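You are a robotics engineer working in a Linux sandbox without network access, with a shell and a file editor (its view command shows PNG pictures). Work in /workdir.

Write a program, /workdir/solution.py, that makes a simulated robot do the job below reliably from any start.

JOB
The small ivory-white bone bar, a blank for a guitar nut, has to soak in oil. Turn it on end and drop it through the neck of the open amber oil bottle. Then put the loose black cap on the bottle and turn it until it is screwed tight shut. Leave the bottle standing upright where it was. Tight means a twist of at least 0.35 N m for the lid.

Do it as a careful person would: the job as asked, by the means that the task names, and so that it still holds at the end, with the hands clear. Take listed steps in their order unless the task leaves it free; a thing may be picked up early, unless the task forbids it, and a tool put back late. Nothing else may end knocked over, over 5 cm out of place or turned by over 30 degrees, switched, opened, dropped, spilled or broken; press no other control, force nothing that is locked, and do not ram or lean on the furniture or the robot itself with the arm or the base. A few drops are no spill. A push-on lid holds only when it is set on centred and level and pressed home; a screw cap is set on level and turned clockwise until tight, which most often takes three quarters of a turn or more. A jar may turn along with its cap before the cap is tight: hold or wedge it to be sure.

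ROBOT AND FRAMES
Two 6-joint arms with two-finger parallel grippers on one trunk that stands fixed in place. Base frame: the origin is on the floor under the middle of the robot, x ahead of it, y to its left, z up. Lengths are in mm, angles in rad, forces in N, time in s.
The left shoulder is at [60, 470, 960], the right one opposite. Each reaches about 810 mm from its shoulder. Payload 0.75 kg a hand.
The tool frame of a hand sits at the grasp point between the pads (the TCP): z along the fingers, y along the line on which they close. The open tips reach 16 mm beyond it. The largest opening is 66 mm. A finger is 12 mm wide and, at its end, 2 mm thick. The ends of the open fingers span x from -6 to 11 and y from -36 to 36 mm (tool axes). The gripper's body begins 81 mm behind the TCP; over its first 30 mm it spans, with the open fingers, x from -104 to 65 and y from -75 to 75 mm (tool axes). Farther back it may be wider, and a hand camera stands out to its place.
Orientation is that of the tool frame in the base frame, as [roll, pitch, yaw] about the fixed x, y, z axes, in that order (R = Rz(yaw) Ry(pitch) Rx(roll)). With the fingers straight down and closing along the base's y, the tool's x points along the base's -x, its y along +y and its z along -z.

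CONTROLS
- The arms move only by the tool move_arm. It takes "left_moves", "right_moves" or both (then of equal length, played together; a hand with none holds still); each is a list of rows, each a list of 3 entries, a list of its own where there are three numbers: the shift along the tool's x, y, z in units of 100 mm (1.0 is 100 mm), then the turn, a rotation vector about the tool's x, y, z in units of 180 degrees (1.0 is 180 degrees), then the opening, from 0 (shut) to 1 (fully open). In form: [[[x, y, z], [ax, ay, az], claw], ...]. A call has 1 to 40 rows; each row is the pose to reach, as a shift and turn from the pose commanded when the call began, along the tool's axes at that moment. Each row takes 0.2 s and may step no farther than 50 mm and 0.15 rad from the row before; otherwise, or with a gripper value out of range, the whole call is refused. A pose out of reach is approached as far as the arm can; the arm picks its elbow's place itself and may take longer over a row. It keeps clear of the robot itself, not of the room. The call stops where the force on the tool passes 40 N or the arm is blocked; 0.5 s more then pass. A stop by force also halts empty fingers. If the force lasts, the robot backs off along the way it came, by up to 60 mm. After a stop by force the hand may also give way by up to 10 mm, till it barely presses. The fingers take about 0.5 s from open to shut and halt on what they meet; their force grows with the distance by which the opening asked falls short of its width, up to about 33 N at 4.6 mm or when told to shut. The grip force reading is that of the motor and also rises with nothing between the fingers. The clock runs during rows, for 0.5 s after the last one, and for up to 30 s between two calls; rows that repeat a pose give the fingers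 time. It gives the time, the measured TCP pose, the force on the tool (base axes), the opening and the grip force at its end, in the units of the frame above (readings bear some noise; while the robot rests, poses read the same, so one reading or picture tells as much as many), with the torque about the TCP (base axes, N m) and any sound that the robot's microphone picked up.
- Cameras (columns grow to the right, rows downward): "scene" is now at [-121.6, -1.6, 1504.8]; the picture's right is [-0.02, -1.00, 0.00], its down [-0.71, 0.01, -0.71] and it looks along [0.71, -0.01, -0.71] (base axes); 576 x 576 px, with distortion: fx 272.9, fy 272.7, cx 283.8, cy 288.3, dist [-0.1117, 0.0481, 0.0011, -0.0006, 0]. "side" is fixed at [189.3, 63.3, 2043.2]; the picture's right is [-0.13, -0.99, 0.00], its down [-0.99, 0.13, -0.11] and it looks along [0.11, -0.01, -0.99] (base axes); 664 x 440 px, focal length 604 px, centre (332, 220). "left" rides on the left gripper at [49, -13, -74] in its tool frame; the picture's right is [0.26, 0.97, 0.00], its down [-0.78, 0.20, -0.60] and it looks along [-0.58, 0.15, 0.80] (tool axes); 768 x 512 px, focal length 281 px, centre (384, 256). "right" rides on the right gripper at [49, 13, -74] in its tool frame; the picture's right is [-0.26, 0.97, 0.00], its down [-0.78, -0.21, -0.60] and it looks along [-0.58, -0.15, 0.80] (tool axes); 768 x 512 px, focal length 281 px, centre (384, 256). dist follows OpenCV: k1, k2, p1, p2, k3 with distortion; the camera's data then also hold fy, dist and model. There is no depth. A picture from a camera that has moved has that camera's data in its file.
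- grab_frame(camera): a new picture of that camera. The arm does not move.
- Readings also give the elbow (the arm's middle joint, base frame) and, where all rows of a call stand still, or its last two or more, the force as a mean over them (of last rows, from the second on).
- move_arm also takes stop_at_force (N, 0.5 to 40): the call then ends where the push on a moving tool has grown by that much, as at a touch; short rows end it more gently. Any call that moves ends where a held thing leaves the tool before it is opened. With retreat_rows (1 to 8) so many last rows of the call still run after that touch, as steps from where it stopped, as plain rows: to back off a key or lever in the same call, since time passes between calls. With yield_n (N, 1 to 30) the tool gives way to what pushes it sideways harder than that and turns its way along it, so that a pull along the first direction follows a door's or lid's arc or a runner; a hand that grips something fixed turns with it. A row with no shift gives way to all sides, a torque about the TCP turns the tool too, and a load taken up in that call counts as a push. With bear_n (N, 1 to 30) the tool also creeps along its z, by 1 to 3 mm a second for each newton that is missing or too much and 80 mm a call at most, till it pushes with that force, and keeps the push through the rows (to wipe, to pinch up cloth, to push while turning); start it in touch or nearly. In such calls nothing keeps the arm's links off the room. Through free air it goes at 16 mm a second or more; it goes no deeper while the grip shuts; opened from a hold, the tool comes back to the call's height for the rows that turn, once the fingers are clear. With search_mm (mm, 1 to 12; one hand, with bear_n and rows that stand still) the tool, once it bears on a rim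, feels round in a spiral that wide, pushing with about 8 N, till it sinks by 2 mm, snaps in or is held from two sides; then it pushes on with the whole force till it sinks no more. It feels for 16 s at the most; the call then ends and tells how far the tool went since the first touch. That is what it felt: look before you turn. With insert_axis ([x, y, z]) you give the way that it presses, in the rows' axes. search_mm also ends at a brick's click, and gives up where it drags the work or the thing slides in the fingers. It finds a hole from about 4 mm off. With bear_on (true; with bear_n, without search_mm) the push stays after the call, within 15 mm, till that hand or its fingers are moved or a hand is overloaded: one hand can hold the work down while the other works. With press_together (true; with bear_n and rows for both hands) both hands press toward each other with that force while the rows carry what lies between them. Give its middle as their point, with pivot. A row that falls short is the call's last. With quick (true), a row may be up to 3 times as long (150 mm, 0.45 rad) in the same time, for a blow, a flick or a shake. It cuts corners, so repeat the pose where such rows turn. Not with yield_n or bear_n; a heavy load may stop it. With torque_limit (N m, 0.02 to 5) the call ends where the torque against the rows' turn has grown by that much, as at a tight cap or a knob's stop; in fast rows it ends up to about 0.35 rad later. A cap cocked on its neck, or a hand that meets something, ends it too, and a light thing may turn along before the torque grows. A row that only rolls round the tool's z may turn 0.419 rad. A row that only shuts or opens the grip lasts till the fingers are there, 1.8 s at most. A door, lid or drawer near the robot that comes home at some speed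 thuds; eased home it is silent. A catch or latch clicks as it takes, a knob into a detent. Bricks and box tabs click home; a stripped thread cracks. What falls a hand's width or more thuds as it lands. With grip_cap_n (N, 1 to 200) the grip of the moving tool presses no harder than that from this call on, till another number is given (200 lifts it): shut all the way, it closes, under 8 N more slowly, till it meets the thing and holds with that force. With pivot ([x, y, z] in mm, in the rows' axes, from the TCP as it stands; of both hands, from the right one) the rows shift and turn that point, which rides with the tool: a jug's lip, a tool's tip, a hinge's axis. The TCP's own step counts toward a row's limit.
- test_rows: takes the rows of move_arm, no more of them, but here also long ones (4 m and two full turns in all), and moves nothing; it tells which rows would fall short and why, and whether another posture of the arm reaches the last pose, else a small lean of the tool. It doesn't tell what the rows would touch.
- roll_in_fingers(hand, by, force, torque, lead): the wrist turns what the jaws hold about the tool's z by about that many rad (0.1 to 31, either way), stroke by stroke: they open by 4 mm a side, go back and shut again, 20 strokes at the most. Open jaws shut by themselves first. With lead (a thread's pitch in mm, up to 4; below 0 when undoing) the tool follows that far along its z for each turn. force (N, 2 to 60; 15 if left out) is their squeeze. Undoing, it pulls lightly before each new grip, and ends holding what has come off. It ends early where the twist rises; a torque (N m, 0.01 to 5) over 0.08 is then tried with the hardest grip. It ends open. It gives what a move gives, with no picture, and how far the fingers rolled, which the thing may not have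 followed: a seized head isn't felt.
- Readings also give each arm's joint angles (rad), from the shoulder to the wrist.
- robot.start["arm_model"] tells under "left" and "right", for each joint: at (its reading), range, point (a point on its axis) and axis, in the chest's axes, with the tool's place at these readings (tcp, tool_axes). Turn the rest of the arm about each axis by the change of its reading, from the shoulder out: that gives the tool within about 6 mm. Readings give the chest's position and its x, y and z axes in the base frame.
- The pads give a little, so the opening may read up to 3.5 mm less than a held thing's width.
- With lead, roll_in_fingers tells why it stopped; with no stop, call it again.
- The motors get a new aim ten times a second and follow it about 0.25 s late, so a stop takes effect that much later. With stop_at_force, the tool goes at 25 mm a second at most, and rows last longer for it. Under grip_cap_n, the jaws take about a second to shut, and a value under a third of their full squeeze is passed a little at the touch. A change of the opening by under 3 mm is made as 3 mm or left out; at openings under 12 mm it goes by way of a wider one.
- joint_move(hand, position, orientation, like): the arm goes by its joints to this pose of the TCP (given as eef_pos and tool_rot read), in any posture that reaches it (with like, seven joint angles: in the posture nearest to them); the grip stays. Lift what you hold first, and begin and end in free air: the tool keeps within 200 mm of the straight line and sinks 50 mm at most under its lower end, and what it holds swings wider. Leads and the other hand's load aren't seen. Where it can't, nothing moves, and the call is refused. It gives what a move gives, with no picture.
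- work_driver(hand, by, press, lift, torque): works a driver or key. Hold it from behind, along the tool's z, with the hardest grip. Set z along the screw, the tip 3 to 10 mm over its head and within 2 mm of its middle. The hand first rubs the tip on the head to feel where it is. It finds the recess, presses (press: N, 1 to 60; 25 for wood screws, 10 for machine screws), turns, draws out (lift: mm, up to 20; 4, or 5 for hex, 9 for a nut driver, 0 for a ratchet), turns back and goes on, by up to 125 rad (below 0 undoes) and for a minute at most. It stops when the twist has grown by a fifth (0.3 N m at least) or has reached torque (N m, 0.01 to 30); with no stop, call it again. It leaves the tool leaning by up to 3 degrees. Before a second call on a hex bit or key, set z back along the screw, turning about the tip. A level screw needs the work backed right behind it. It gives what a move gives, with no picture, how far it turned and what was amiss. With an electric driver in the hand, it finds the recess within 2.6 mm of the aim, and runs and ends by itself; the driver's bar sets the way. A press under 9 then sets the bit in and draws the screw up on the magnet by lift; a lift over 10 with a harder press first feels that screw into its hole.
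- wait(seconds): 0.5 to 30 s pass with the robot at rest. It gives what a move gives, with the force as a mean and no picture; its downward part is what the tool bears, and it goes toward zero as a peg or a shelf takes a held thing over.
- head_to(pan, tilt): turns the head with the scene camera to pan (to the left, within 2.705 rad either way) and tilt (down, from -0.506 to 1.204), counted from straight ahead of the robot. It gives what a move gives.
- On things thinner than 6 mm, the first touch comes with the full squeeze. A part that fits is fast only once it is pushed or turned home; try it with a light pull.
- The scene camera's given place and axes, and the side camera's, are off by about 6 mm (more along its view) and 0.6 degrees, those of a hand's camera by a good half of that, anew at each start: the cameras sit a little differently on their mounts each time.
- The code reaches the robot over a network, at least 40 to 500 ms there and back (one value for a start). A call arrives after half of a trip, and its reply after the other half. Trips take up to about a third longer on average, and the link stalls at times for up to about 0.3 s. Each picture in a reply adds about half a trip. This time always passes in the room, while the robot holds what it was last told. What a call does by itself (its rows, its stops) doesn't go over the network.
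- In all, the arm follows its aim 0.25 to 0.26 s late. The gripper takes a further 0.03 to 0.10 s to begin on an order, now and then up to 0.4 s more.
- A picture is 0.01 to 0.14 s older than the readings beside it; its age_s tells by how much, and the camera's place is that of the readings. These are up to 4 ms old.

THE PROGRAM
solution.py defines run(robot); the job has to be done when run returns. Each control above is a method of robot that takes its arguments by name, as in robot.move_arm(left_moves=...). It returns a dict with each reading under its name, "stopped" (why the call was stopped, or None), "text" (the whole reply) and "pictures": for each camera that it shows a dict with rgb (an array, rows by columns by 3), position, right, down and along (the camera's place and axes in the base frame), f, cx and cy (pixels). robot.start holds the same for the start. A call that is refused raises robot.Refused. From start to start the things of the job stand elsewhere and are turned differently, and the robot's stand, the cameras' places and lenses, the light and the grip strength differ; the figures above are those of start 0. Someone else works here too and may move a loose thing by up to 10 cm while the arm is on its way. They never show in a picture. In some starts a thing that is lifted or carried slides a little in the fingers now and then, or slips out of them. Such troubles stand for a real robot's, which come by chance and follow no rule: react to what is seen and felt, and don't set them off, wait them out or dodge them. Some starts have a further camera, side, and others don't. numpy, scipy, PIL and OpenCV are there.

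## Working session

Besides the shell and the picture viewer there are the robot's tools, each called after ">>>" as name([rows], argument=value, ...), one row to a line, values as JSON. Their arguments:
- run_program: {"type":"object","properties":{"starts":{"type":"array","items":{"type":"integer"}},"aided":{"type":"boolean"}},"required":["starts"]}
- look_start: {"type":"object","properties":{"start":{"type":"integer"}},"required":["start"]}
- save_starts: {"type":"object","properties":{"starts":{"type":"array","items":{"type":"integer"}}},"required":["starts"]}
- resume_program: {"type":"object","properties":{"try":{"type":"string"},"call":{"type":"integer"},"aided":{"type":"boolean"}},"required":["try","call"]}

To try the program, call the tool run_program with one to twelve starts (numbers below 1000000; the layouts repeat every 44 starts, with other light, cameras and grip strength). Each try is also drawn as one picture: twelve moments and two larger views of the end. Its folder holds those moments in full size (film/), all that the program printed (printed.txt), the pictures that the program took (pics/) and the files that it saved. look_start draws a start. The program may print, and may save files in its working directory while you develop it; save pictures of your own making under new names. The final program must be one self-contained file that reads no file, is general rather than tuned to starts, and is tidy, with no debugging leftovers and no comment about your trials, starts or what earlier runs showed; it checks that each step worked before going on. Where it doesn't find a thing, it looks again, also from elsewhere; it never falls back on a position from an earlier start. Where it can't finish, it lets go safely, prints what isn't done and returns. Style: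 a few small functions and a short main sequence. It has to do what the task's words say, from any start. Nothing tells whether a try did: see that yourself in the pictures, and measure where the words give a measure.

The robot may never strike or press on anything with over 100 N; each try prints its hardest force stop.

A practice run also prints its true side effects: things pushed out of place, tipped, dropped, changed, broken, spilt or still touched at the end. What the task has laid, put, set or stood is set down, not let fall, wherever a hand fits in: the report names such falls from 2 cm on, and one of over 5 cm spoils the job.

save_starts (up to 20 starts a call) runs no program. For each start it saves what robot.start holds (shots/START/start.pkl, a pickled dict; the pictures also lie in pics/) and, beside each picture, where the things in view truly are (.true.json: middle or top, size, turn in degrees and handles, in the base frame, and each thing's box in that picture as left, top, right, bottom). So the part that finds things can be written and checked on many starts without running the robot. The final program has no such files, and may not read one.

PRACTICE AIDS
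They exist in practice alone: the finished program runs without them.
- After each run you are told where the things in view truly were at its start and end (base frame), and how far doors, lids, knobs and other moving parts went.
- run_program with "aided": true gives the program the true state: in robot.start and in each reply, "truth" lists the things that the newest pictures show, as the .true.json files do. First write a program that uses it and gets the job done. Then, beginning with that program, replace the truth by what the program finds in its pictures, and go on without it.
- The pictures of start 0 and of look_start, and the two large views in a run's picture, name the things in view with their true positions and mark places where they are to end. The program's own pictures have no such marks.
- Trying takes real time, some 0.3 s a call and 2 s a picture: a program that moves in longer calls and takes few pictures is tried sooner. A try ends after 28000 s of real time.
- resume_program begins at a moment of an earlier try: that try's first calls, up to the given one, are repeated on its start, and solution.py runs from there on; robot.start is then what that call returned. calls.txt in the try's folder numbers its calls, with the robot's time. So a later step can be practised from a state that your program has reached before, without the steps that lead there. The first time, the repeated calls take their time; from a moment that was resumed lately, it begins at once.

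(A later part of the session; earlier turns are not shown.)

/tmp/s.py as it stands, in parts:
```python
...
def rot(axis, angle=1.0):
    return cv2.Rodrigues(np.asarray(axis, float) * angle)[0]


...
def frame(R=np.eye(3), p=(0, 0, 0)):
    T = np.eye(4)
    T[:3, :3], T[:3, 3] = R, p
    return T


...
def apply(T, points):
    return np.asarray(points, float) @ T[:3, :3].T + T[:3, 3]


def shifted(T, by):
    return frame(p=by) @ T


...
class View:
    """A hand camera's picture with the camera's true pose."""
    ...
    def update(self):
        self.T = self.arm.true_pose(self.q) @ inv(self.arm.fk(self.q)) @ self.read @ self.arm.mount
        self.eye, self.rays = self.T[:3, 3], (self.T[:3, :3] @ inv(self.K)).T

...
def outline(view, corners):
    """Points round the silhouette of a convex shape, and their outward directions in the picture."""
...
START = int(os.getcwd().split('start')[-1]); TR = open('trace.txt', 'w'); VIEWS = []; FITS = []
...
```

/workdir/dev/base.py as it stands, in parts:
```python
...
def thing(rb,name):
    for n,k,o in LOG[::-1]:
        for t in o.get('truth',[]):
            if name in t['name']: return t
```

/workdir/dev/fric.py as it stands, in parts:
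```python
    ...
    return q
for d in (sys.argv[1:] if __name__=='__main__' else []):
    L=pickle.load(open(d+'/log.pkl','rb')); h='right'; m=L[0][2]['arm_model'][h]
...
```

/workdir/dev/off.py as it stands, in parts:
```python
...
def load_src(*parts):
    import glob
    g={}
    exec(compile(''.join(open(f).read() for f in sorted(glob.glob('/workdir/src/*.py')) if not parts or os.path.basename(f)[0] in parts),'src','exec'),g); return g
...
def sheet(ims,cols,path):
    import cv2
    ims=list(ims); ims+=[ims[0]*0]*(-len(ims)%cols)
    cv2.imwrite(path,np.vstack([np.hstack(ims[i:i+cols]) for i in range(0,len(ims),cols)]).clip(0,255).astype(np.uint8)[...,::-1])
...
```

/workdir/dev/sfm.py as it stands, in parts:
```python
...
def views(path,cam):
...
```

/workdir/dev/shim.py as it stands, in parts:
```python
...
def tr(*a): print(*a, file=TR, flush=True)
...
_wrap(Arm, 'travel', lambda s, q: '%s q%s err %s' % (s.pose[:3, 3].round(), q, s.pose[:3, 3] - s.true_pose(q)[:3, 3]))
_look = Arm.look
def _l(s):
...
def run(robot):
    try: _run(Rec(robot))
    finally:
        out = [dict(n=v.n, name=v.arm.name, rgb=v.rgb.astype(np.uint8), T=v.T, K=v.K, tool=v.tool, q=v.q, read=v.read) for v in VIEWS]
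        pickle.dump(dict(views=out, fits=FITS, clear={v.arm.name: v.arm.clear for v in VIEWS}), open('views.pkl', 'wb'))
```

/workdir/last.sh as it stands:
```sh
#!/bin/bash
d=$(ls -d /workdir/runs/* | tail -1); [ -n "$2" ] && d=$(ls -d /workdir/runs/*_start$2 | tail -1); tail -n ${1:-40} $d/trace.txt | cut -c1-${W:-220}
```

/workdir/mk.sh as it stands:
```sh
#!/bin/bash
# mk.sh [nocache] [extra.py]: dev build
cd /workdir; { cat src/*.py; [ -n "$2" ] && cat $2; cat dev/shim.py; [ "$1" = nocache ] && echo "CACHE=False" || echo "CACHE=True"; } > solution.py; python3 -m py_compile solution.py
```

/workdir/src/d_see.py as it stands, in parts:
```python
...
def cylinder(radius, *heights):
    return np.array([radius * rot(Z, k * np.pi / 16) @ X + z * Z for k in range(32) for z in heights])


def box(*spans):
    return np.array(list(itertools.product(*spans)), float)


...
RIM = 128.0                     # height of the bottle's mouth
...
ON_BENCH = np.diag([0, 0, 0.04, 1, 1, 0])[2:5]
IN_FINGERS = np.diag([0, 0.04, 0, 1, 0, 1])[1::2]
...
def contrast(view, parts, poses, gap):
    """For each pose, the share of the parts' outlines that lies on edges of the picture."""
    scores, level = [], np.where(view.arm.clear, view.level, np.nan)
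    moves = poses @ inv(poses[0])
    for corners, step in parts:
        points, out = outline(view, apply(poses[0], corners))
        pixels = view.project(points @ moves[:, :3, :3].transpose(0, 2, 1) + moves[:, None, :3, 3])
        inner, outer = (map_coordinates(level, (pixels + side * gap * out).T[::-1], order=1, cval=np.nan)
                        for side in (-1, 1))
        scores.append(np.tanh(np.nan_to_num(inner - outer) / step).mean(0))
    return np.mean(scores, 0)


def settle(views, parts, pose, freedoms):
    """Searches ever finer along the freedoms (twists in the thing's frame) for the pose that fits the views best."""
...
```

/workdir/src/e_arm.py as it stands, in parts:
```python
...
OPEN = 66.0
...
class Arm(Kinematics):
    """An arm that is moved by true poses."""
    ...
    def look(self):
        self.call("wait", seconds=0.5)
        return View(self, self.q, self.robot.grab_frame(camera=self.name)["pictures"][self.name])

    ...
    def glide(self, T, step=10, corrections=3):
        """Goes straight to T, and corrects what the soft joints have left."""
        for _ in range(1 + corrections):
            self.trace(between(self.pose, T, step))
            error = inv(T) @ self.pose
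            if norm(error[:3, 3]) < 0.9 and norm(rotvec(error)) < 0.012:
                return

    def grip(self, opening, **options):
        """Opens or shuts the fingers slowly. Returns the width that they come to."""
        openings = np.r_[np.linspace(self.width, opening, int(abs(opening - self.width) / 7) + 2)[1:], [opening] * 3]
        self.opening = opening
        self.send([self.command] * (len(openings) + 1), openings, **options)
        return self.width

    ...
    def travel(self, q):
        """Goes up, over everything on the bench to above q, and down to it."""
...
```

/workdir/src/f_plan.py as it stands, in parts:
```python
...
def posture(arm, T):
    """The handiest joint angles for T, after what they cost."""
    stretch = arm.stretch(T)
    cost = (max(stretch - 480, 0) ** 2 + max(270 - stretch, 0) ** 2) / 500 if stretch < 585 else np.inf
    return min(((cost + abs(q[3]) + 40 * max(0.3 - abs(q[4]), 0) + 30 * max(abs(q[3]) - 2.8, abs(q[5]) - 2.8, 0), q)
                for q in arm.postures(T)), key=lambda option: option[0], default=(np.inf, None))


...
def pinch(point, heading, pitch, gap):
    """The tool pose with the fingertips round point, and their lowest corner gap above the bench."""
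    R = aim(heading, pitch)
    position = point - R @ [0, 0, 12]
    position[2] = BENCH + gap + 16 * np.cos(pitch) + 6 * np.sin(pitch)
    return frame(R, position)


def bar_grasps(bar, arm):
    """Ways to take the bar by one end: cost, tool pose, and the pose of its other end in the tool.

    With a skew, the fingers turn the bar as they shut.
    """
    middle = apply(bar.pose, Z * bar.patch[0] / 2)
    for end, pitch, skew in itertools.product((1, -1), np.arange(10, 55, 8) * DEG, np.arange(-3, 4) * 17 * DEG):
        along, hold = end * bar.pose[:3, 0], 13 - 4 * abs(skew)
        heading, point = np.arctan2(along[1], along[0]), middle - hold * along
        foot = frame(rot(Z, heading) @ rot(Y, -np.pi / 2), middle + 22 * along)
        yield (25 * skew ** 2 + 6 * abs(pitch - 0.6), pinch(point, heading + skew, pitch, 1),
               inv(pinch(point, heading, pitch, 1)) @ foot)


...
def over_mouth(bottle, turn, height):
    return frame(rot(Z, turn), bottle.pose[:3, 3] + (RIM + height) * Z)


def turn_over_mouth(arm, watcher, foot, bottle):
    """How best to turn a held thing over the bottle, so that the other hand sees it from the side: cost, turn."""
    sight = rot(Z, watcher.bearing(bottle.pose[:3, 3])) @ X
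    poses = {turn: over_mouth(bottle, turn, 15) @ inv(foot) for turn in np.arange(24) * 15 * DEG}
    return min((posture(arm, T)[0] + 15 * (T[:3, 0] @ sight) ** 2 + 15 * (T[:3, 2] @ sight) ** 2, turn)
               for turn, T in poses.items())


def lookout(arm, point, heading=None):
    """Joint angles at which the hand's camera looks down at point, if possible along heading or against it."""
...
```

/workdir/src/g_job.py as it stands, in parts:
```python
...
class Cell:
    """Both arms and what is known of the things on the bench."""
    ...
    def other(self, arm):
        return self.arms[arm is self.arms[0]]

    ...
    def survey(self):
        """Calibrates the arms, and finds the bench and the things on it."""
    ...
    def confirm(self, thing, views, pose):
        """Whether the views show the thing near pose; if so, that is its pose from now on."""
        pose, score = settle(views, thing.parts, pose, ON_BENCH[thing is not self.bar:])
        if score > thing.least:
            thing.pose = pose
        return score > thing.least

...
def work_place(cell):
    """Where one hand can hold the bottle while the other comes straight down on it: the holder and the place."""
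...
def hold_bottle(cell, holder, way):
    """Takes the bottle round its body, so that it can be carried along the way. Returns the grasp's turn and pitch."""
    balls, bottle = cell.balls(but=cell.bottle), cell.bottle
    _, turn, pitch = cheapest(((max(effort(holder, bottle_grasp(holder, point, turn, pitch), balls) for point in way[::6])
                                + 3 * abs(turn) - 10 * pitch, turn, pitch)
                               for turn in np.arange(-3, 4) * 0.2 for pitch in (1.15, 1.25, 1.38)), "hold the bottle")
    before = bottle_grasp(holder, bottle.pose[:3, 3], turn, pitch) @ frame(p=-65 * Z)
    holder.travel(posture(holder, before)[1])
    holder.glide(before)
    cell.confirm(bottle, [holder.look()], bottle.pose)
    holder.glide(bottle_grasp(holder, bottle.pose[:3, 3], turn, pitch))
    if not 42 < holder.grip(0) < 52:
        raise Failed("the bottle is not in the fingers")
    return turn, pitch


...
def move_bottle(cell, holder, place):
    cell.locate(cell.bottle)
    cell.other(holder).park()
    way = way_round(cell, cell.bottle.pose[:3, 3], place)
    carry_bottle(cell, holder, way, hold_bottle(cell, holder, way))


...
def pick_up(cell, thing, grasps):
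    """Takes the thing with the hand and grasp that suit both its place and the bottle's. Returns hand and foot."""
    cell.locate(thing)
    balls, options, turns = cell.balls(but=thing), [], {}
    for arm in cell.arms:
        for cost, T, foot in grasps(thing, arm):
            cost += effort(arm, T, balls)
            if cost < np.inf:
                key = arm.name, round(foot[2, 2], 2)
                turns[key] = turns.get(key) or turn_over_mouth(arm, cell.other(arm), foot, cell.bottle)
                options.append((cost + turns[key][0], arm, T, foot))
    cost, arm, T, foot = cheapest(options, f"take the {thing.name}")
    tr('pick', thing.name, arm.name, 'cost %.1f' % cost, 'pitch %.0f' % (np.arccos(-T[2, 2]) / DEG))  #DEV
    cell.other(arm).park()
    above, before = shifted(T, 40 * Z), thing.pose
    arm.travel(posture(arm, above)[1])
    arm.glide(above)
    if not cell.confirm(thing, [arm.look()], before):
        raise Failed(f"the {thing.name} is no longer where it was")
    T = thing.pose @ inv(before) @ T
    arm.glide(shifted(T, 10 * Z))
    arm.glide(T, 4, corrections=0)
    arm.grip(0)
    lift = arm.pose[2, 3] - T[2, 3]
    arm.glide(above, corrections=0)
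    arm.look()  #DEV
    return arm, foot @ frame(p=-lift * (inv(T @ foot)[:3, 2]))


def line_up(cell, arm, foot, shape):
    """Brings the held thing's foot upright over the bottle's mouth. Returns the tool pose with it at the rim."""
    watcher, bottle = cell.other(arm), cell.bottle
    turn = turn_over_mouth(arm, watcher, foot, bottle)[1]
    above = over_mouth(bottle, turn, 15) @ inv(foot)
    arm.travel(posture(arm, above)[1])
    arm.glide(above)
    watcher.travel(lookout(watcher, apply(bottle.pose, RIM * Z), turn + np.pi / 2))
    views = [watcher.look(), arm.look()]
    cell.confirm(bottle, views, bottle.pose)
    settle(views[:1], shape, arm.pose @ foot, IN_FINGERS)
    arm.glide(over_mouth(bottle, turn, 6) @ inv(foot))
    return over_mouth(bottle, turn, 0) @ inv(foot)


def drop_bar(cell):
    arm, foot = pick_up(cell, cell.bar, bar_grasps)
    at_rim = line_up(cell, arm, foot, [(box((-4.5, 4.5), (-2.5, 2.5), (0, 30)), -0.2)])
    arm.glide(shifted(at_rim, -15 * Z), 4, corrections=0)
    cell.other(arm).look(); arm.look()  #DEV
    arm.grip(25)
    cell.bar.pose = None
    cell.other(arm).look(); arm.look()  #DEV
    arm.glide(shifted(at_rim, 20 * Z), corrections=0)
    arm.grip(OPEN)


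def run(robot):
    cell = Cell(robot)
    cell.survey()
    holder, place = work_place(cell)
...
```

```bash
cd /workdir; ./last.sh 22
```

```text
bar [515.4  76.2 900. ]
cap [452.8 -69.  900. ]
#5(3) 18s l travel [ 467.  211. 1097.] q[ 0.6 -0.1  1.8  0.   0.6 -2.8] err [-2.8  0.5  1.3]
     dq [ 1.6 -8.7  5.2  3.1  4.1 -2.1]
#9(4) 26s l travel [ 454.  189. 1139.] q[ 0.6 -0.1  2.2  0.  -0.7 -0.1] err [-2.8  0.2  2. ]
     dq [ 2.6 -7.2  7.  -0.7 -8.8 10.7]
#13(4) 36s l travel [ 469.  211. 1096.] q[ 0.6 -0.1  1.8  0.   0.6 -2.8] err [-0.4  1.1  0.6]
     dq [-1.3 -1.2 -3.4 -0.5  9.9 -6.7]
#15(2) 41s l travel [ 458.  190. 1140.] q[ 0.6 -0.1  2.2  0.  -0.7 -2.8] err [0.9 1.1 3. ]
     dq [-3.3 -0.6 -3.  -1.3 -7.   0.3]
#20(5) 55s l travel [ 292.  474. 1156.] q[ 0.  -0.3  1.6  0.   1.9  0. ] err [ 0.2  1.1 -0.9]
     dq [-8.  -1.2  4.2  3.8 -4.4 -1.2]
#22(2) 62s l travel [ 463.  211. 1053.] q[ 0.6 -0.1  2.2  0.4 -0.3 -0.1] err [-0.  -0.2 -1.9]
     dq [ -1.    3.5   2.5 -18.4  -3.2  15. ]
#25(3) 71s l travel [ 469.  211. 1095.] q[ 0.6 -0.1  1.8  0.   0.6 -2.8] err [-1.   1.2 -0.3]
     dq [  2.   -4.4   5.3 -12.1   0.3  18.2]
#28(3) 80s l travel [ 499.  217. 1126.] q[ 0.3 -0.   2.  -1.2 -0.7  0.8] err [-0.2  0.1 -2. ]
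     dq [-1.4  1.8  1.6 -6.  -2.7  2. ]
#31(3) 88s l travel [ 292.  473. 1155.] q[ 0.  -0.3  1.6  0.   1.9  0. ] err [ 0.4  0.5 -2.7]
     dq [-9.5  0.2  9.4  8.9 -6.9 -9.3]
#33(2) 95s l travel [ 539.  258. 1166.] q[ 0.3 -0.   2.   2.5  0.5 -2.5] err [-2.1 -1.1  6.5]
     dq [  3.  -10.   -5.1  -7.2  -3.9   6.4]
```

```bash
cd /workdir
./mk.sh c
```

```text
(no output)
```

>>> run_program(starts=[12])

```text
start 12: the program ran to its end; ended at 173 s after 87 calls; force stops 0; side effects: oil bottle was pushed out of place; picture: runs/011_start12/film.png
truly, at the start (base frame, mm): bone nut blank middle [523.0, 75.0, 904.0], turned -46.0 degrees; fretboard oil bottle middle [567.0, 154.0, 964.0], turned -129.0 degrees; fret spacing card middle [399.0, 348.0, 902.0], turned -152.0 degrees; lid middle [460.0, -70.0, 908.0], turned -90.0 degrees
truly, at the end (base frame, mm): bone nut blank middle [52.0, 184.0, 48.0], turned -110.0 degrees; fretboard oil bottle middle [310.0, -154.0, 964.0], turned -166.0 degrees; lid middle [460.0, -70.0, 908.0], turned -90.0 degrees; blue bar clamp handle middle [241.0, -42.0, 747.0], turned to -0.0 degrees (shut 0.0, open 360.0); blue bar clamp jaw middle [240.0, 15.0, 734.0], slid to 0.0 (shut 0.0, open 420.0); blue bar clamp pad middle [241.0, 54.0, 747.0], slid to -0.0 (shut 0.0, open 25.0)
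truly, parts that move: inner handscrew handle turns from 0 (shut) to 360 (open) degrees: -0 at the start, -0 to -0 on the way, -0 at the end; handscrew jaw turns from -12 (shut) to 38 (open) degrees: -0 at the start, -0 to -0 on the way, -0 at the end; outer handscrew handle turns from 0 (shut) to 360 (open) degrees: -0 at the start, -0 to -0 on the way, -0 at the end; blue bar clamp pad slides from 0 (shut) to 25 (open) mm: -0 at the start, -0 to -0 on the way, -0 at the end; blue bar clamp jaw slides from 0 (shut) to 420 (open) mm: 0 at the start, 0 to 0 on the way, 0 at the end; blue bar clamp handle turns from 0 (shut) to 360 (open) degrees: -0 at the start, -0 to -0 on the way, -0 at the end
```

```bash
cd /workdir; ./last.sh 60
```

```text
#2(2) 6s l travel [ 300.  472. 1158.] q[ 0.  -0.3  1.6  0.   1.9  0. ] err [-0.2  1.4 -0.3]
bottle [559.5 155.4 900. ]
bar [515.4  76.2 900. ]
cap [452.8 -69.  900. ]
work place left [ 300. -150.  900.]
#6(4) 19s l travel [ 468.  211. 1091.] q[ 0.6 -0.1  1.8  0.   0.6 -2.7] err [-2.1 -0.4 -6.2]
   settle [8] parts 3 96 [558.8 156.3 900. ] moved [-0.7  0.8  0. ] 0.0deg score 0.54
#12(4) 32s l travel [504. 191. 980.] q[ 0.6  0.2  2.2  0.  -0.7 -0.1] err [-0.4  0.7 -0.4]
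#15(3) 36s l glide [504.7 190.3 980.3] err [-0.5 -0.7  0.1] 0.1deg wd334 F[ -1.  -0. -10.]
   settle [17] parts 3 96 [555.1 155.7 900. ] moved [-3.6 -0.6  0. ] 0.0deg score 0.44
#21(4) 44s l glide [555.1 155.7 968. ] err [ 0.7 -0.5  0.2] 0.1deg wd393 F[11. -5. -5.]
#22(1) 47s l grip 0 -> 45.8 30.6N
#24(2) 50s l glide [558.8 156.3 974. ] err [ 1.   1.8 -2.4] 0.6deg wd397 F[-2.  0. -8.]
carry [ 1.3 -0.7 -1.3] 45.8
carry [-1.8  1.6  1.5] 45.8
carry [-1.8  0.4 -1.6] 45.8
#29(2) 65s l glide [ 300. -150.  974.] err [-1.1 -0.8 -0.8] 0.1deg wd472 F[  3. -10.  -8.]
#30(1) 66s l glide [ 300. -150.  967.] err [ 0.  -1.2  2.9] 0.4deg wd471 F[-2. -0.  4.]
#31(1) 69s l grip 66.0 -> 65.8 0.1N
#32(1) 71s l glide [278.6 -91.  981.3] err [-0.6 -1.8  0.4] 0.6deg wd410 F[  6. -17.  -7.]
#36(4) 82s l travel [ 421.  162. 1116.] q[ 0.7 -0.2  1.9  0.   0.4 -2.7] err [-2.4  4.7  1.3]
   settle [38] parts 1 4 [515.9  77.2 900. ] moved [0.4 1.  0. ] 0.0deg score 0.89
pick bar left cost 9.4 pitch 26
#41(3) 93s l travel [503.  90. 958.] q[ 0.7  0.5  1.2  0.1  0.9 -0.2] err [-0.1 -0.2  0. ]
#45(4) 97s l glide [503.2  90.3 958. ] err [ 0.   0.  -0.5] 0.2deg wd527 F[ 17. -16.   1.]
   settle [47] parts 1 4 [514.7  76.2 900. ] moved [-1.2 -0.9  0. ] 0.3deg score 0.99
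#51(4) 104s l glide [501.9  89.3 928. ] err [-0.7  0.9 -2.3] 0.4deg wd518 F[-16.  13.  -3.]
#52(1) 106s l glide [501.9  89.3 918. ] err [ 2.2 -1.1  2.8] 0.4deg wd515 F[ 4. -3.  6.]
#53(1) 109s l grip 0 -> 3.8 31.2N
#54(1) 111s l glide [503.2  90.3 958. ] err [-0.2  0.9 -1.9] 0.3deg wd527 F[-3.  1. -9.]
#60(4) 127s l travel [ 292. -140. 1084.] q[ 1.3  0.4  1.3 -0.5  0.3 -2.6] err [-1.1 -0.4  0.6]
#63(3) 131s l glide [ 293.5 -139.9 1083.3] err [ 0.2 -0.1 -0.2] 0.3deg wd521 F[ 2. -8. -4.]
#67(4) 145s r travel [ 203. -227. 1099.] q[ 1.5 -0.8  2.4 -0.9  0.9 -2.3] err [-1.  -1.   1.3]
   settle [69, 71] parts 3 96 [ 302.3 -152.7  900. ] moved [ 2.3 -1.5  0. ] 0.0deg score 0.63
   settle [69] parts 1 8 [ 304.3 -156.1 1060.2] moved [ 3.  -5.1  8.4] 5.2deg score 0.73
#75(4) 154s l glide [ 295.8 -141.4 1074.3] err [ 1.3  1.1 -1. ] 0.5deg wd520 F[ 4. -8. -6.]
#76(1) 157s l glide [ 295.8 -141.4 1053.3] err [ 0.3 -0.6 12.4] 1.4deg wd512 F[ 2. -6. 10.]
#81(1) 164s l grip 25 -> 24.6 0.2N
#86(1) 170s l glide [ 295.8 -141.4 1088.3] err [ -1.2   0.5 -13.4] 1.4deg wd525 F[-1.  2. -9.]
#87(1) 172s l grip 66.0 -> 65.8 0.1N
```

```bash
cd /workdir; cat > dev/show.py <<'E'
"""show.py run cols size n[:z]... : views with fits (blue start, red fit); n:z crops round the fits/tool"""
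from off import *
import cv2,glob
g=load_src('a','b','c','d'); globals().update({k:v for k,v in g.items() if k[0]!='_'})
class V:
    project=View.project
    def __init__(s,d,clear=None):
        s.__dict__.update(d); s.eye=s.T[:3,3]; s.level=np.log(cv2.GaussianBlur(s.rgb[...,1:].astype(np.float32).mean(2),(0,0),.6)+20)
        s.arm=type('A',(),dict(clear=clear[s.name] if clear else None,name=s.name))
def load(run):
    d=sorted(glob.glob(f'/workdir/runs/*{run}*'))[-1]; D=pickle.load(open(d+'/views.pkl','rb'))
    return {v['n']:V(v,D['clear']) for v in D['views']},D['fits']
if __name__=='__main__':
    views,fits=load(sys.argv[1]); size=int(sys.argv[3]); ims=[]; c=None
    for a in sys.argv[4:]:
        n,*z=a.split(':'); v=views[int(n)]; big=cv2.resize(v.rgb,None,fx=4,fy=4,interpolation=cv2.INTER_CUBIC)
        for ns,parts,P0,P1,F,sc in fits:
            if v.n in ns:
                c=apply(P1,parts[-1][0].mean(0))
                for P,col in ((P0,(0,80,255)),(P1,(255,0,0))):
                    for pts,_ in parts:
                        for u in (v.project(outline(v,apply(P,pts))[0][::2])+.5)*4-.5: cv2.circle(big,tuple(np.clip(u,-1e4,1e4).round().astype(int).tolist()),1 if z else 3,col,-1)
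        if z:
            if len(z)>1: c=np.array(eval(z[1]),float) if z[1]!='t' else apply(v.tool,12*Z)
            u=(v.project(c)+.5)*4; k=float(z[0])*281*4/((c-v.eye)@v.T[:3,2])*2/size
            im=cv2.warpAffine(big,np.array([[k,0,u[0]-k*size/2],[0,k,u[1]-k*size/2]]),(size,size),flags=cv2.WARP_INVERSE_MAP|cv2.INTER_LINEAR)
        else:
            im=np.zeros((size,size,3),np.uint8); im[:size*2//3]=cv2.resize(big,(size,size*2//3),interpolation=cv2.INTER_AREA)
        cv2.putText(im,f'{v.n}{v.name[0]}',(2,14),0,.5,(0,255,0)); ims.append(im)
    sheet(ims,int(sys.argv[2]),'/workdir/pics/m.png')
E
python3 dev/show.py 011_ 4 400 17 47:40 56:40:t 69:45 71:45 78:45 80:45 83:45
```

```text
(no output)
```

View /workdir/pics/m.png

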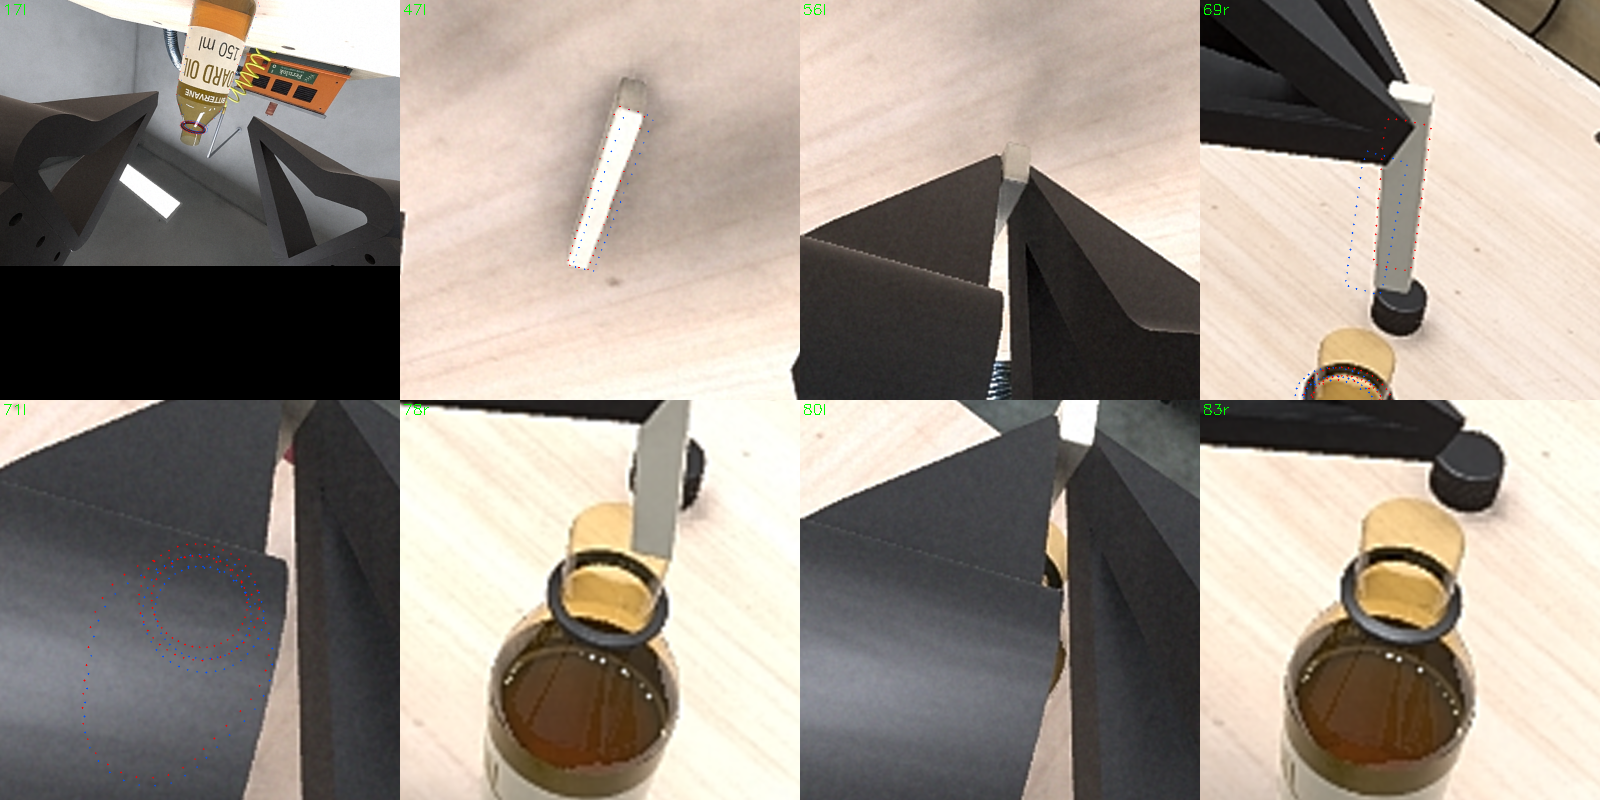

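```bash
cd /workdir; cat > t4.py <<'E'
import sys; sys.path.insert(0,'dev')
from show import *
views,fits=load('011_'); ims=[]
for n,m,w,r in ((69,71,4,30),(78,80,4,30),(83,85,24.6,30),(47,47,66,50),(56,56,4,25),(71,71,4,25)):
    v=views[n]; T=views[m].tool; big=cv2.resize(v.rgb,None,fx=8,fy=8,interpolation=cv2.INTER_CUBIC); big=(255*(big/255.)**.6).astype(np.uint8)
    for y in (-w/2,w/2):
        u=(v.project(apply(T,[(-6,y,0),(-6,y,16),(6,y,16),(6,y,0)]))+.5)*8-.5; cv2.polylines(big,[u.round().astype(np.int32)],True,(255,0,0),1)
    c=apply(T,8*Z); size=480
    u=(v.project(c)+.5)*8; k=r*281*8/((c-v.eye)@v.T[:3,2])*2/size
    ims.append(cv2.warpAffine(big,np.array([[k,0,u[0]-k*size/2],[0,k,u[1]-k*size/2]]),(size,size),flags=cv2.WARP_INVERSE_MAP|cv2.INTER_LINEAR))
sheet(ims,3,'pics/m.png')
E
python3 t4.py
```

```text
(no output)
```

View /workdir/pics/m.png

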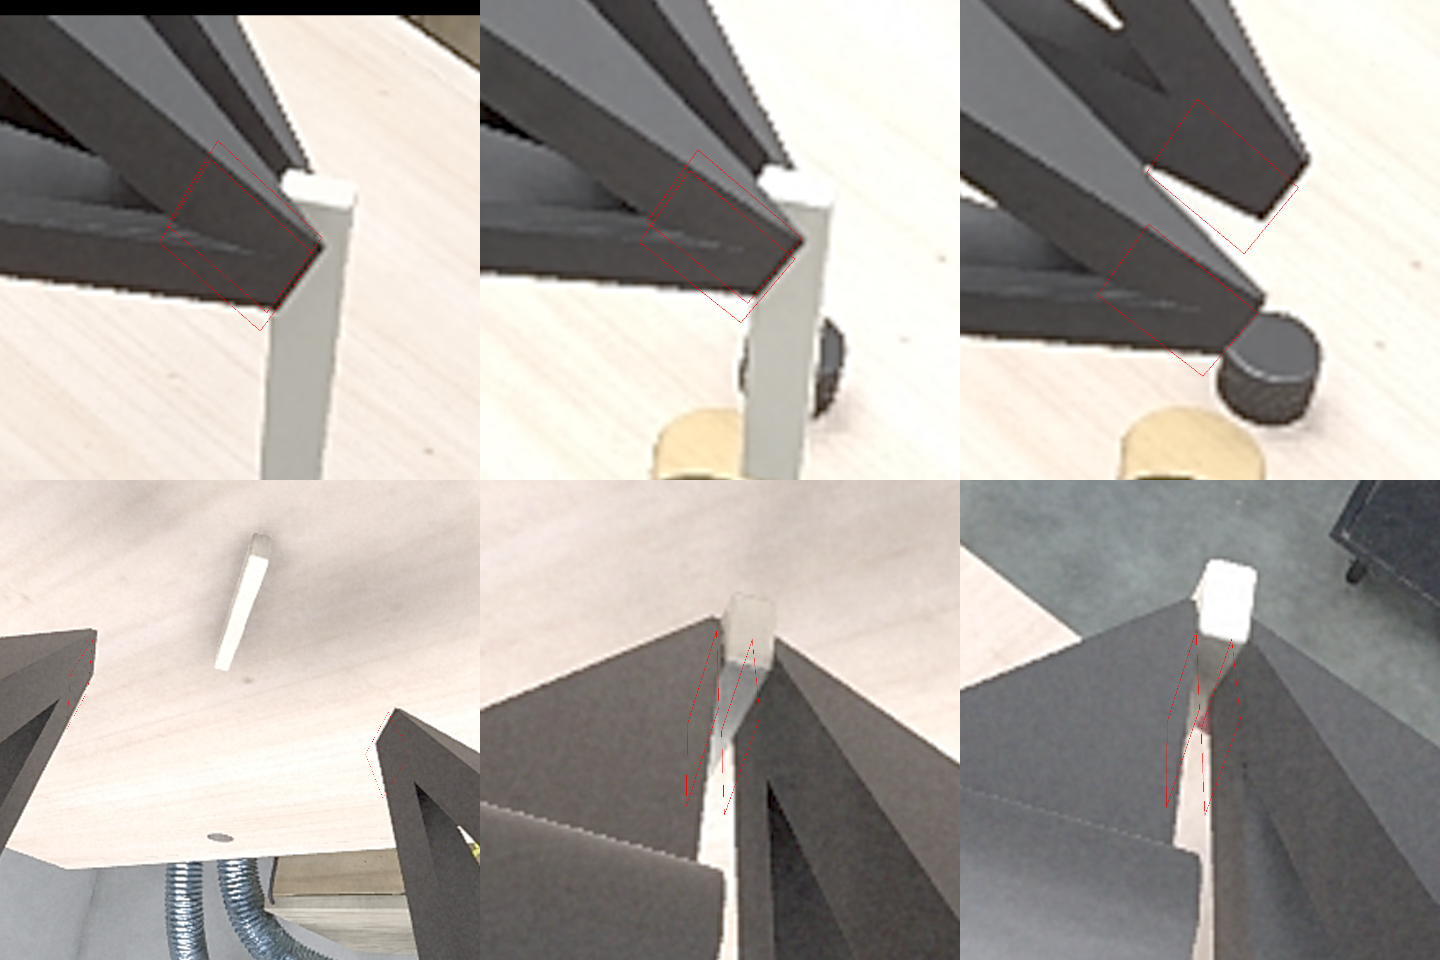

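```bash
cd /workdir; python3 - <<'E'
s=open('dev/shim.py').read()
s=s.replace("_look = Arm.look","""_send = Arm.send; SENDS = []
def _sd(s, commands, openings, **k):
    q = s.q
    try: return _send(s, commands, openings, **k)
    finally: SENDS.append((s.robot.n, s.name, q, np.array(commands), s.q, s.width))
Arm.send = _sd
_look = Arm.look""").replace("fits=FITS,","fits=FITS, sends=SENDS,")
open('dev/shim.py','w').write(s)
s=open('src/d_see.py').read()
s=s.replace("""        scores.append(np.tanh(np.nan_to_num(inner - outer) / step).mean(0))""","""        rise = np.nan_to_num(inner - outer)
        scores.append(np.tanh(rise / step if step else np.abs(rise) / 0.25).mean(0))""")
open('src/d_see.py','w').write(s)
s=open('src/g_job.py').read()
i=s.index("    T = thing.pose @ inv(before) @ T"); 
s=s[:i]+'''    T = thing.pose @ inv(before) @ T
    arm.glide(shifted(T, 10 * Z), corrections=1)
    arm.glide(T, 4, corrections=2)
    arm.grip(0)
    foot = foot @ frame(p=(T[2, 3] - arm.pose[2, 3]) * (T @ foot)[2, :3])
    arm.glide(above, corrections=0)
    return arm, foot


def seen_in_fingers(view, arm, foot, corners):
    """The held thing's foot in the tool as the view shows it, and how well it shows."""
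    pivot = frame(p=12 * Z)
    parts = [(apply(inv(pivot) @ foot, corners), 0)]
    pose, score = max((settle([view], parts, arm.pose @ pivot @ frame(rot(Y, tilt)), IN_FINGERS) for tilt in (0, -0.45, 0.45)),
                      key=lambda found: found[1])
    return inv(arm.pose) @ pose @ inv(pivot) @ foot, score


def line_up(cell, arm, foot, corners):
    """Brings the held thing's foot upright over the bottle's mouth. Returns the tool pose with it at the rim."""
    watcher, bottle = cell.other(arm), cell.bottle
    turn = turn_over_mouth(arm, watcher, foot, bottle)[1]
    above = over_mouth(bottle, turn, 20) @ inv(foot)
    arm.travel(posture(arm, above)[1])
    watcher.travel(lookout(watcher, apply(bottle.pose, RIM * Z), turn + np.pi / 2))
    for height in (20, 8):
        arm.glide(over_mouth(bottle, turn, height) @ inv(foot))
        view = watcher.look()
        cell.confirm(bottle, [view], bottle.pose)
        foot, score = seen_in_fingers(view, arm, foot, corners)
    arm.glide(over_mouth(bottle, turn, 4) @ inv(foot))
    return over_mouth(bottle, turn, 0) @ inv(foot)


def drop_bar(cell):
    arm, foot = pick_up(cell, cell.bar, bar_grasps)
    at_rim = line_up(cell, arm, foot, box((-4.5, 4.5), (-2.5, 2.5), (0, 44)))
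    arm.glide(shifted(at_rim, -15 * Z), 4, corrections=0)
    cell.other(arm).look()  #DEV
    arm.grip(25)
    cell.bar.pose = None
    cell.other(arm).look()  #DEV
    arm.glide(shifted(at_rim, 20 * Z), corrections=0)
    arm.grip(OPEN)


def set_cap(cell):
    arm, foot = pick_up(cell, cell.cap, cap_grasps)
    at_rim = line_up(cell, arm, foot, cylinder(14, 0, 16))
    for depth in (4, 8, 12, 16):
        arm.glide(shifted(at_rim, -depth * Z), 2, corrections=0)
        cell.other(arm).look()  #DEV
    arm.grip(OPEN)
    cell.other(arm).look()  #DEV
    arm.glide(shifted(at_rim, 20 * Z), corrections=0)
    cell.other(arm).look(); arm.look()  #DEV


def run(robot):
    cell = Cell(robot)
    cell.survey()
    holder, place = work_place(cell)
    tr('work place', holder.name, place)  #DEV
    move_bottle(cell, holder, place)
    drop_bar(cell)
    set_cap(cell)
'''
s=s.replace("    cell.confirm(bottle, [holder.look()], bottle.pose)\n    holder.glide(bottle_grasp","    settle([holder.look()], bottle.parts, bottle.pose, ON_BENCH[1:])\n    holder.glide(bottle_grasp")
open('src/g_job.py','w').write(s)
s=open('src/f_plan.py').read()
s=s.replace("pinch(point, heading + skew, pitch, 1)","pinch(point, heading + skew, pitch, 0)").replace("pinch(point, heading, pitch, 1)","pinch(point, heading, pitch, 0)").replace("R @ [0, 0, 12]","R @ [2, 0, 12]")
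open('src/f_plan.py','w').write(s)
E
./mk.sh c
```

```text
(no output)
```

>>> run_program(starts=[12])

```text
start 12: the program ran to its end; ended at 299 s after 149 calls; force stops 0; side effects: oil bottle was pushed out of place; picture: runs/012_start12/film.png
truly, at the start (base frame, mm): bone nut blank middle [523.0, 75.0, 904.0], turned -46.0 degrees; fretboard oil bottle middle [567.0, 154.0, 964.0], turned -129.0 degrees; fret spacing card middle [399.0, 348.0, 902.0], turned -152.0 degrees; lid middle [460.0, -70.0, 908.0], turned -90.0 degrees
truly, at the end (base frame, mm): bone nut blank middle [310.0, -152.0, 926.0], turned -158.0 degrees; fretboard oil bottle middle [311.0, -154.0, 964.0], turned -163.0 degrees; lid middle [311.0, -154.0, 1026.0], turned -116.0 degrees; blue bar clamp handle middle [241.0, -42.0, 747.0], turned to -0.0 degrees (shut 0.0, open 360.0); blue bar clamp pad middle [241.0, 54.0, 747.0], slid to -0.0 (shut 0.0, open 25.0); blue bar clamp jaw middle [240.0, 15.0, 734.0], slid to 0.0 (shut 0.0, open 420.0)
truly, parts that move: inner handscrew handle turns from 0 (shut) to 360 (open) degrees: -0 at the start, -0 to -0 on the way, -0 at the end; handscrew jaw turns from -12 (shut) to 38 (open) degrees: -0 at the start, -0 to -0 on the way, -0 at the end; outer handscrew handle turns from 0 (shut) to 360 (open) degrees: -0 at the start, -0 to -0 on the way, -0 at the end; blue bar clamp pad slides from 0 (shut) to 25 (open) mm: -0 at the start, -0 to -0 on the way, -0 at the end; blue bar clamp jaw slides from 0 (shut) to 420 (open) mm: 0 at the start, 0 to 0 on the way, 0 at the end; blue bar clamp handle turns from 0 (shut) to 360 (open) degrees: -0 at the start, -0 to -0 on the way, -0 at the end
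```

```bash
cd /workdir; W=150 ./last.sh 70 | sed -n '/pick bar/,$p' | grep -v travel
```

```text
pick bar left cost 9.6 pitch 26
#45(4) 99s l glide [504.3  88.9 957. ] err [-1.5  0.9 -1.2] 0.5deg wd529 F[ 12. -10.  -3.]
   settle [47] parts 1 4 [514.5  75.8 900. ] moved [-1.4 -1.3  0. ] 0.0deg score 0.99
#49(2) 103s l glide [503.   87.6 927. ] err [ 0.3 -0.1 -0.4] 0.3deg wd519 F[ 3. -3.  7.]
#50(1) 105s l glide [503.   87.6 917. ] err [ 0.2 -0.1  0.4] 0.3deg wd516 F[ 3. -2. 10.]
#51(1) 109s l grip 0 -> 3.8 31.1N
#52(1) 110s l glide [504.3  88.9 957. ] err [ 1.   4.5 -7.9] 0.7deg wd529 F[-1. -1. -9.]
#64(4) 144s l glide [ 292.8 -139.9 1086.5] err [0.9 0.5 2.1] 0.5deg wd522 F[ 3. -7. -4.]
   settle [66] parts 3 96 [ 303.  -153.9  900. ] moved [ 3.8 -2.8  0. ] 0.0deg score 0.65
   settle [66] parts 1 8 [ 300.3 -150.9 1083.1] moved [ 1.3 -2.2 -0.3] 4.7deg score 0.77
   settle [66] parts 1 8 [ 300.6 -151.3 1083.3] moved [ 1.5 -2.6 -0.1] 27.8deg score 0.75
   settle [66] parts 1 8 [ 300.4 -151.  1083.1] moved [ 1.3 -2.3 -0.2] 21.1deg score 0.76
#68(2) 149s l glide [ 295.5 -140.9 1075.8] err [-0.  -0.1 -0.1] 0.3deg wd533 F[-6. 22. -6.]
   settle [70] parts 3 96 [ 303.1 -153.9  900. ] moved [0.1 0.  0. ] 0.0deg score 0.64
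   settle [70] parts 1 8 [ 300.8 -150.4 1072. ] moved [ 0.2 -0.4  2.5] 0.6deg score 0.77
   settle [70] parts 1 8 [ 300.7 -150.2 1062.3] moved [ 0.1 -0.3 -7.2] 26.0deg score 0.69
   settle [70] parts 1 8 [ 300.8 -150.4 1072.1] moved [ 0.2 -0.4  2.5] 26.5deg score 0.77
#72(2) 154s l glide [ 295.4 -140.5 1069.2] err [ 0.3 -0.1  0.3] 0.4deg wd528 F[  7. -26.   2.]
#73(1) 155s l glide [ 295.4 -140.5 1050.2] err [1.8 1.2 2.2] 0.6deg wd520 F[ 1. -4.  7.]
#76(1) 160s l grip 25 -> 24.6 0.1N
#79(1) 164s l glide [ 295.4 -140.5 1085.2] err [-0.8  1.  -4.3] 0.3deg wd534 F[  0.   1. -10.]
#80(1) 167s l grip 66.0 -> 65.8 0.1N
   settle [92] parts 1 64 [453.2 -70.1 900. ] moved [ 0.3 -1.1  0. ] 0.0deg score 0.98
pick cap right cost 3.7 pitch 24
#99(4) 219s r glide [451.9 -71.4 960.1] err [-0.7 -0.6  1.8] 0.4deg wd511 F[-1. -1. -9.]
   settle [101] parts 1 64 [452.8 -69.  900. ] moved [-0.4  1.1  0. ] 0.0deg score 0.98
#103(2) 224s r glide [451.5 -70.3 930.1] err [0.1 0.3 0.2] 0.2deg wd502 F[1. 0. 5.]
#104(1) 226s r glide [451.5 -70.3 920.1] err [-0.4 -0.3 -0.2] 0.2deg wd499 F[3. 2. 9.]
#105(1) 230s r grip 0 -> 26.4 30.3N
#106(1) 232s r glide [451.9 -71.4 960.1] err [-0.6 -2.2 -7.3] 0.9deg wd511 F[ 0.  0. -9.]
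#117(4) 257s r glide [ 301.4 -154.4 1067.7] err [1.5 0.4 0.2] 0.2deg wd444 F[5. 9. 0.]
   settle [119] parts 3 96 [ 305.  -154.1  900. ] moved [ 1.9 -0.2  0. ] 0.0deg score 0.39
   settle [119] parts 1 64 [ 308.4 -152.6 1057.1] moved [0.8 0.2 0.2] 7.2deg score 0.59
   settle [119] parts 1 64 [ 308.4 -152.5 1057. ] moved [0.9 0.2 0.1] 23.1deg score 0.58
   settle [119] parts 1 64 [ 308.1 -152.6 1056.9] moved [0.6 0.1 0. ] 17.2deg score 0.57
#123(4) 264s r glide [ 301.2 -155.2 1054.7] err [-0.3 -0.8 -0.4] 0.3deg wd416 F[-3. -9. -5.]
   settle [125] parts 3 96 [ 305.2 -154.3  900. ] moved [ 0.2 -0.2  0. ] 0.0deg score 0.43
   settle [125] parts 1 64 [ 306.8 -154.4 1042.7] moved [-0.1 -0.  -1.4] 9.7deg score 0.54
   settle [125] parts 1 64 [ 306.7 -154.4 1044.2] moved [-0.3 -0.1  0.1] 19.1deg score 0.52
   settle [125] parts 1 64 [ 306.8 -154.4 1043.9] moved [-0.1 -0.  -0.2] 25.6deg score 0.53
#129(4) 271s r glide [ 303.5 -154.8 1053. ] err [ 0.6  0.1 -2.2] 0.2deg wd442 F[ 7. 12.  4.]
#130(1) 272s r glide [ 303.5 -154.8 1045. ] err [0.3 0.2 2.3] 0.6deg wd437 F[ 7. 13.  8.]
#133(1) 276s r glide [ 303.5 -154.8 1041. ] err [1.5 0.8 6.1] 1.2deg wd435 F[ 5.  9. 19.]
#136(1) 280s r glide [ 303.5 -154.8 1037. ] err [2.  1.6 9.9] 1.8deg wd432 F[-2.  1. 22.]
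#139(1) 285s r glide [ 303.5 -154.8 1033. ] err [2.5 1.3 4.3] 1.3deg wd430 F[ 1.  2. 26.]
#142(1) 290s r grip 66.0 -> 65.9 0.0N
#145(1) 294s r glide [ 303.5 -154.8 1069. ] err [ -0.1   0.7 -15.7] 2.7deg wd452 F[ 2.  1. -8.]
```

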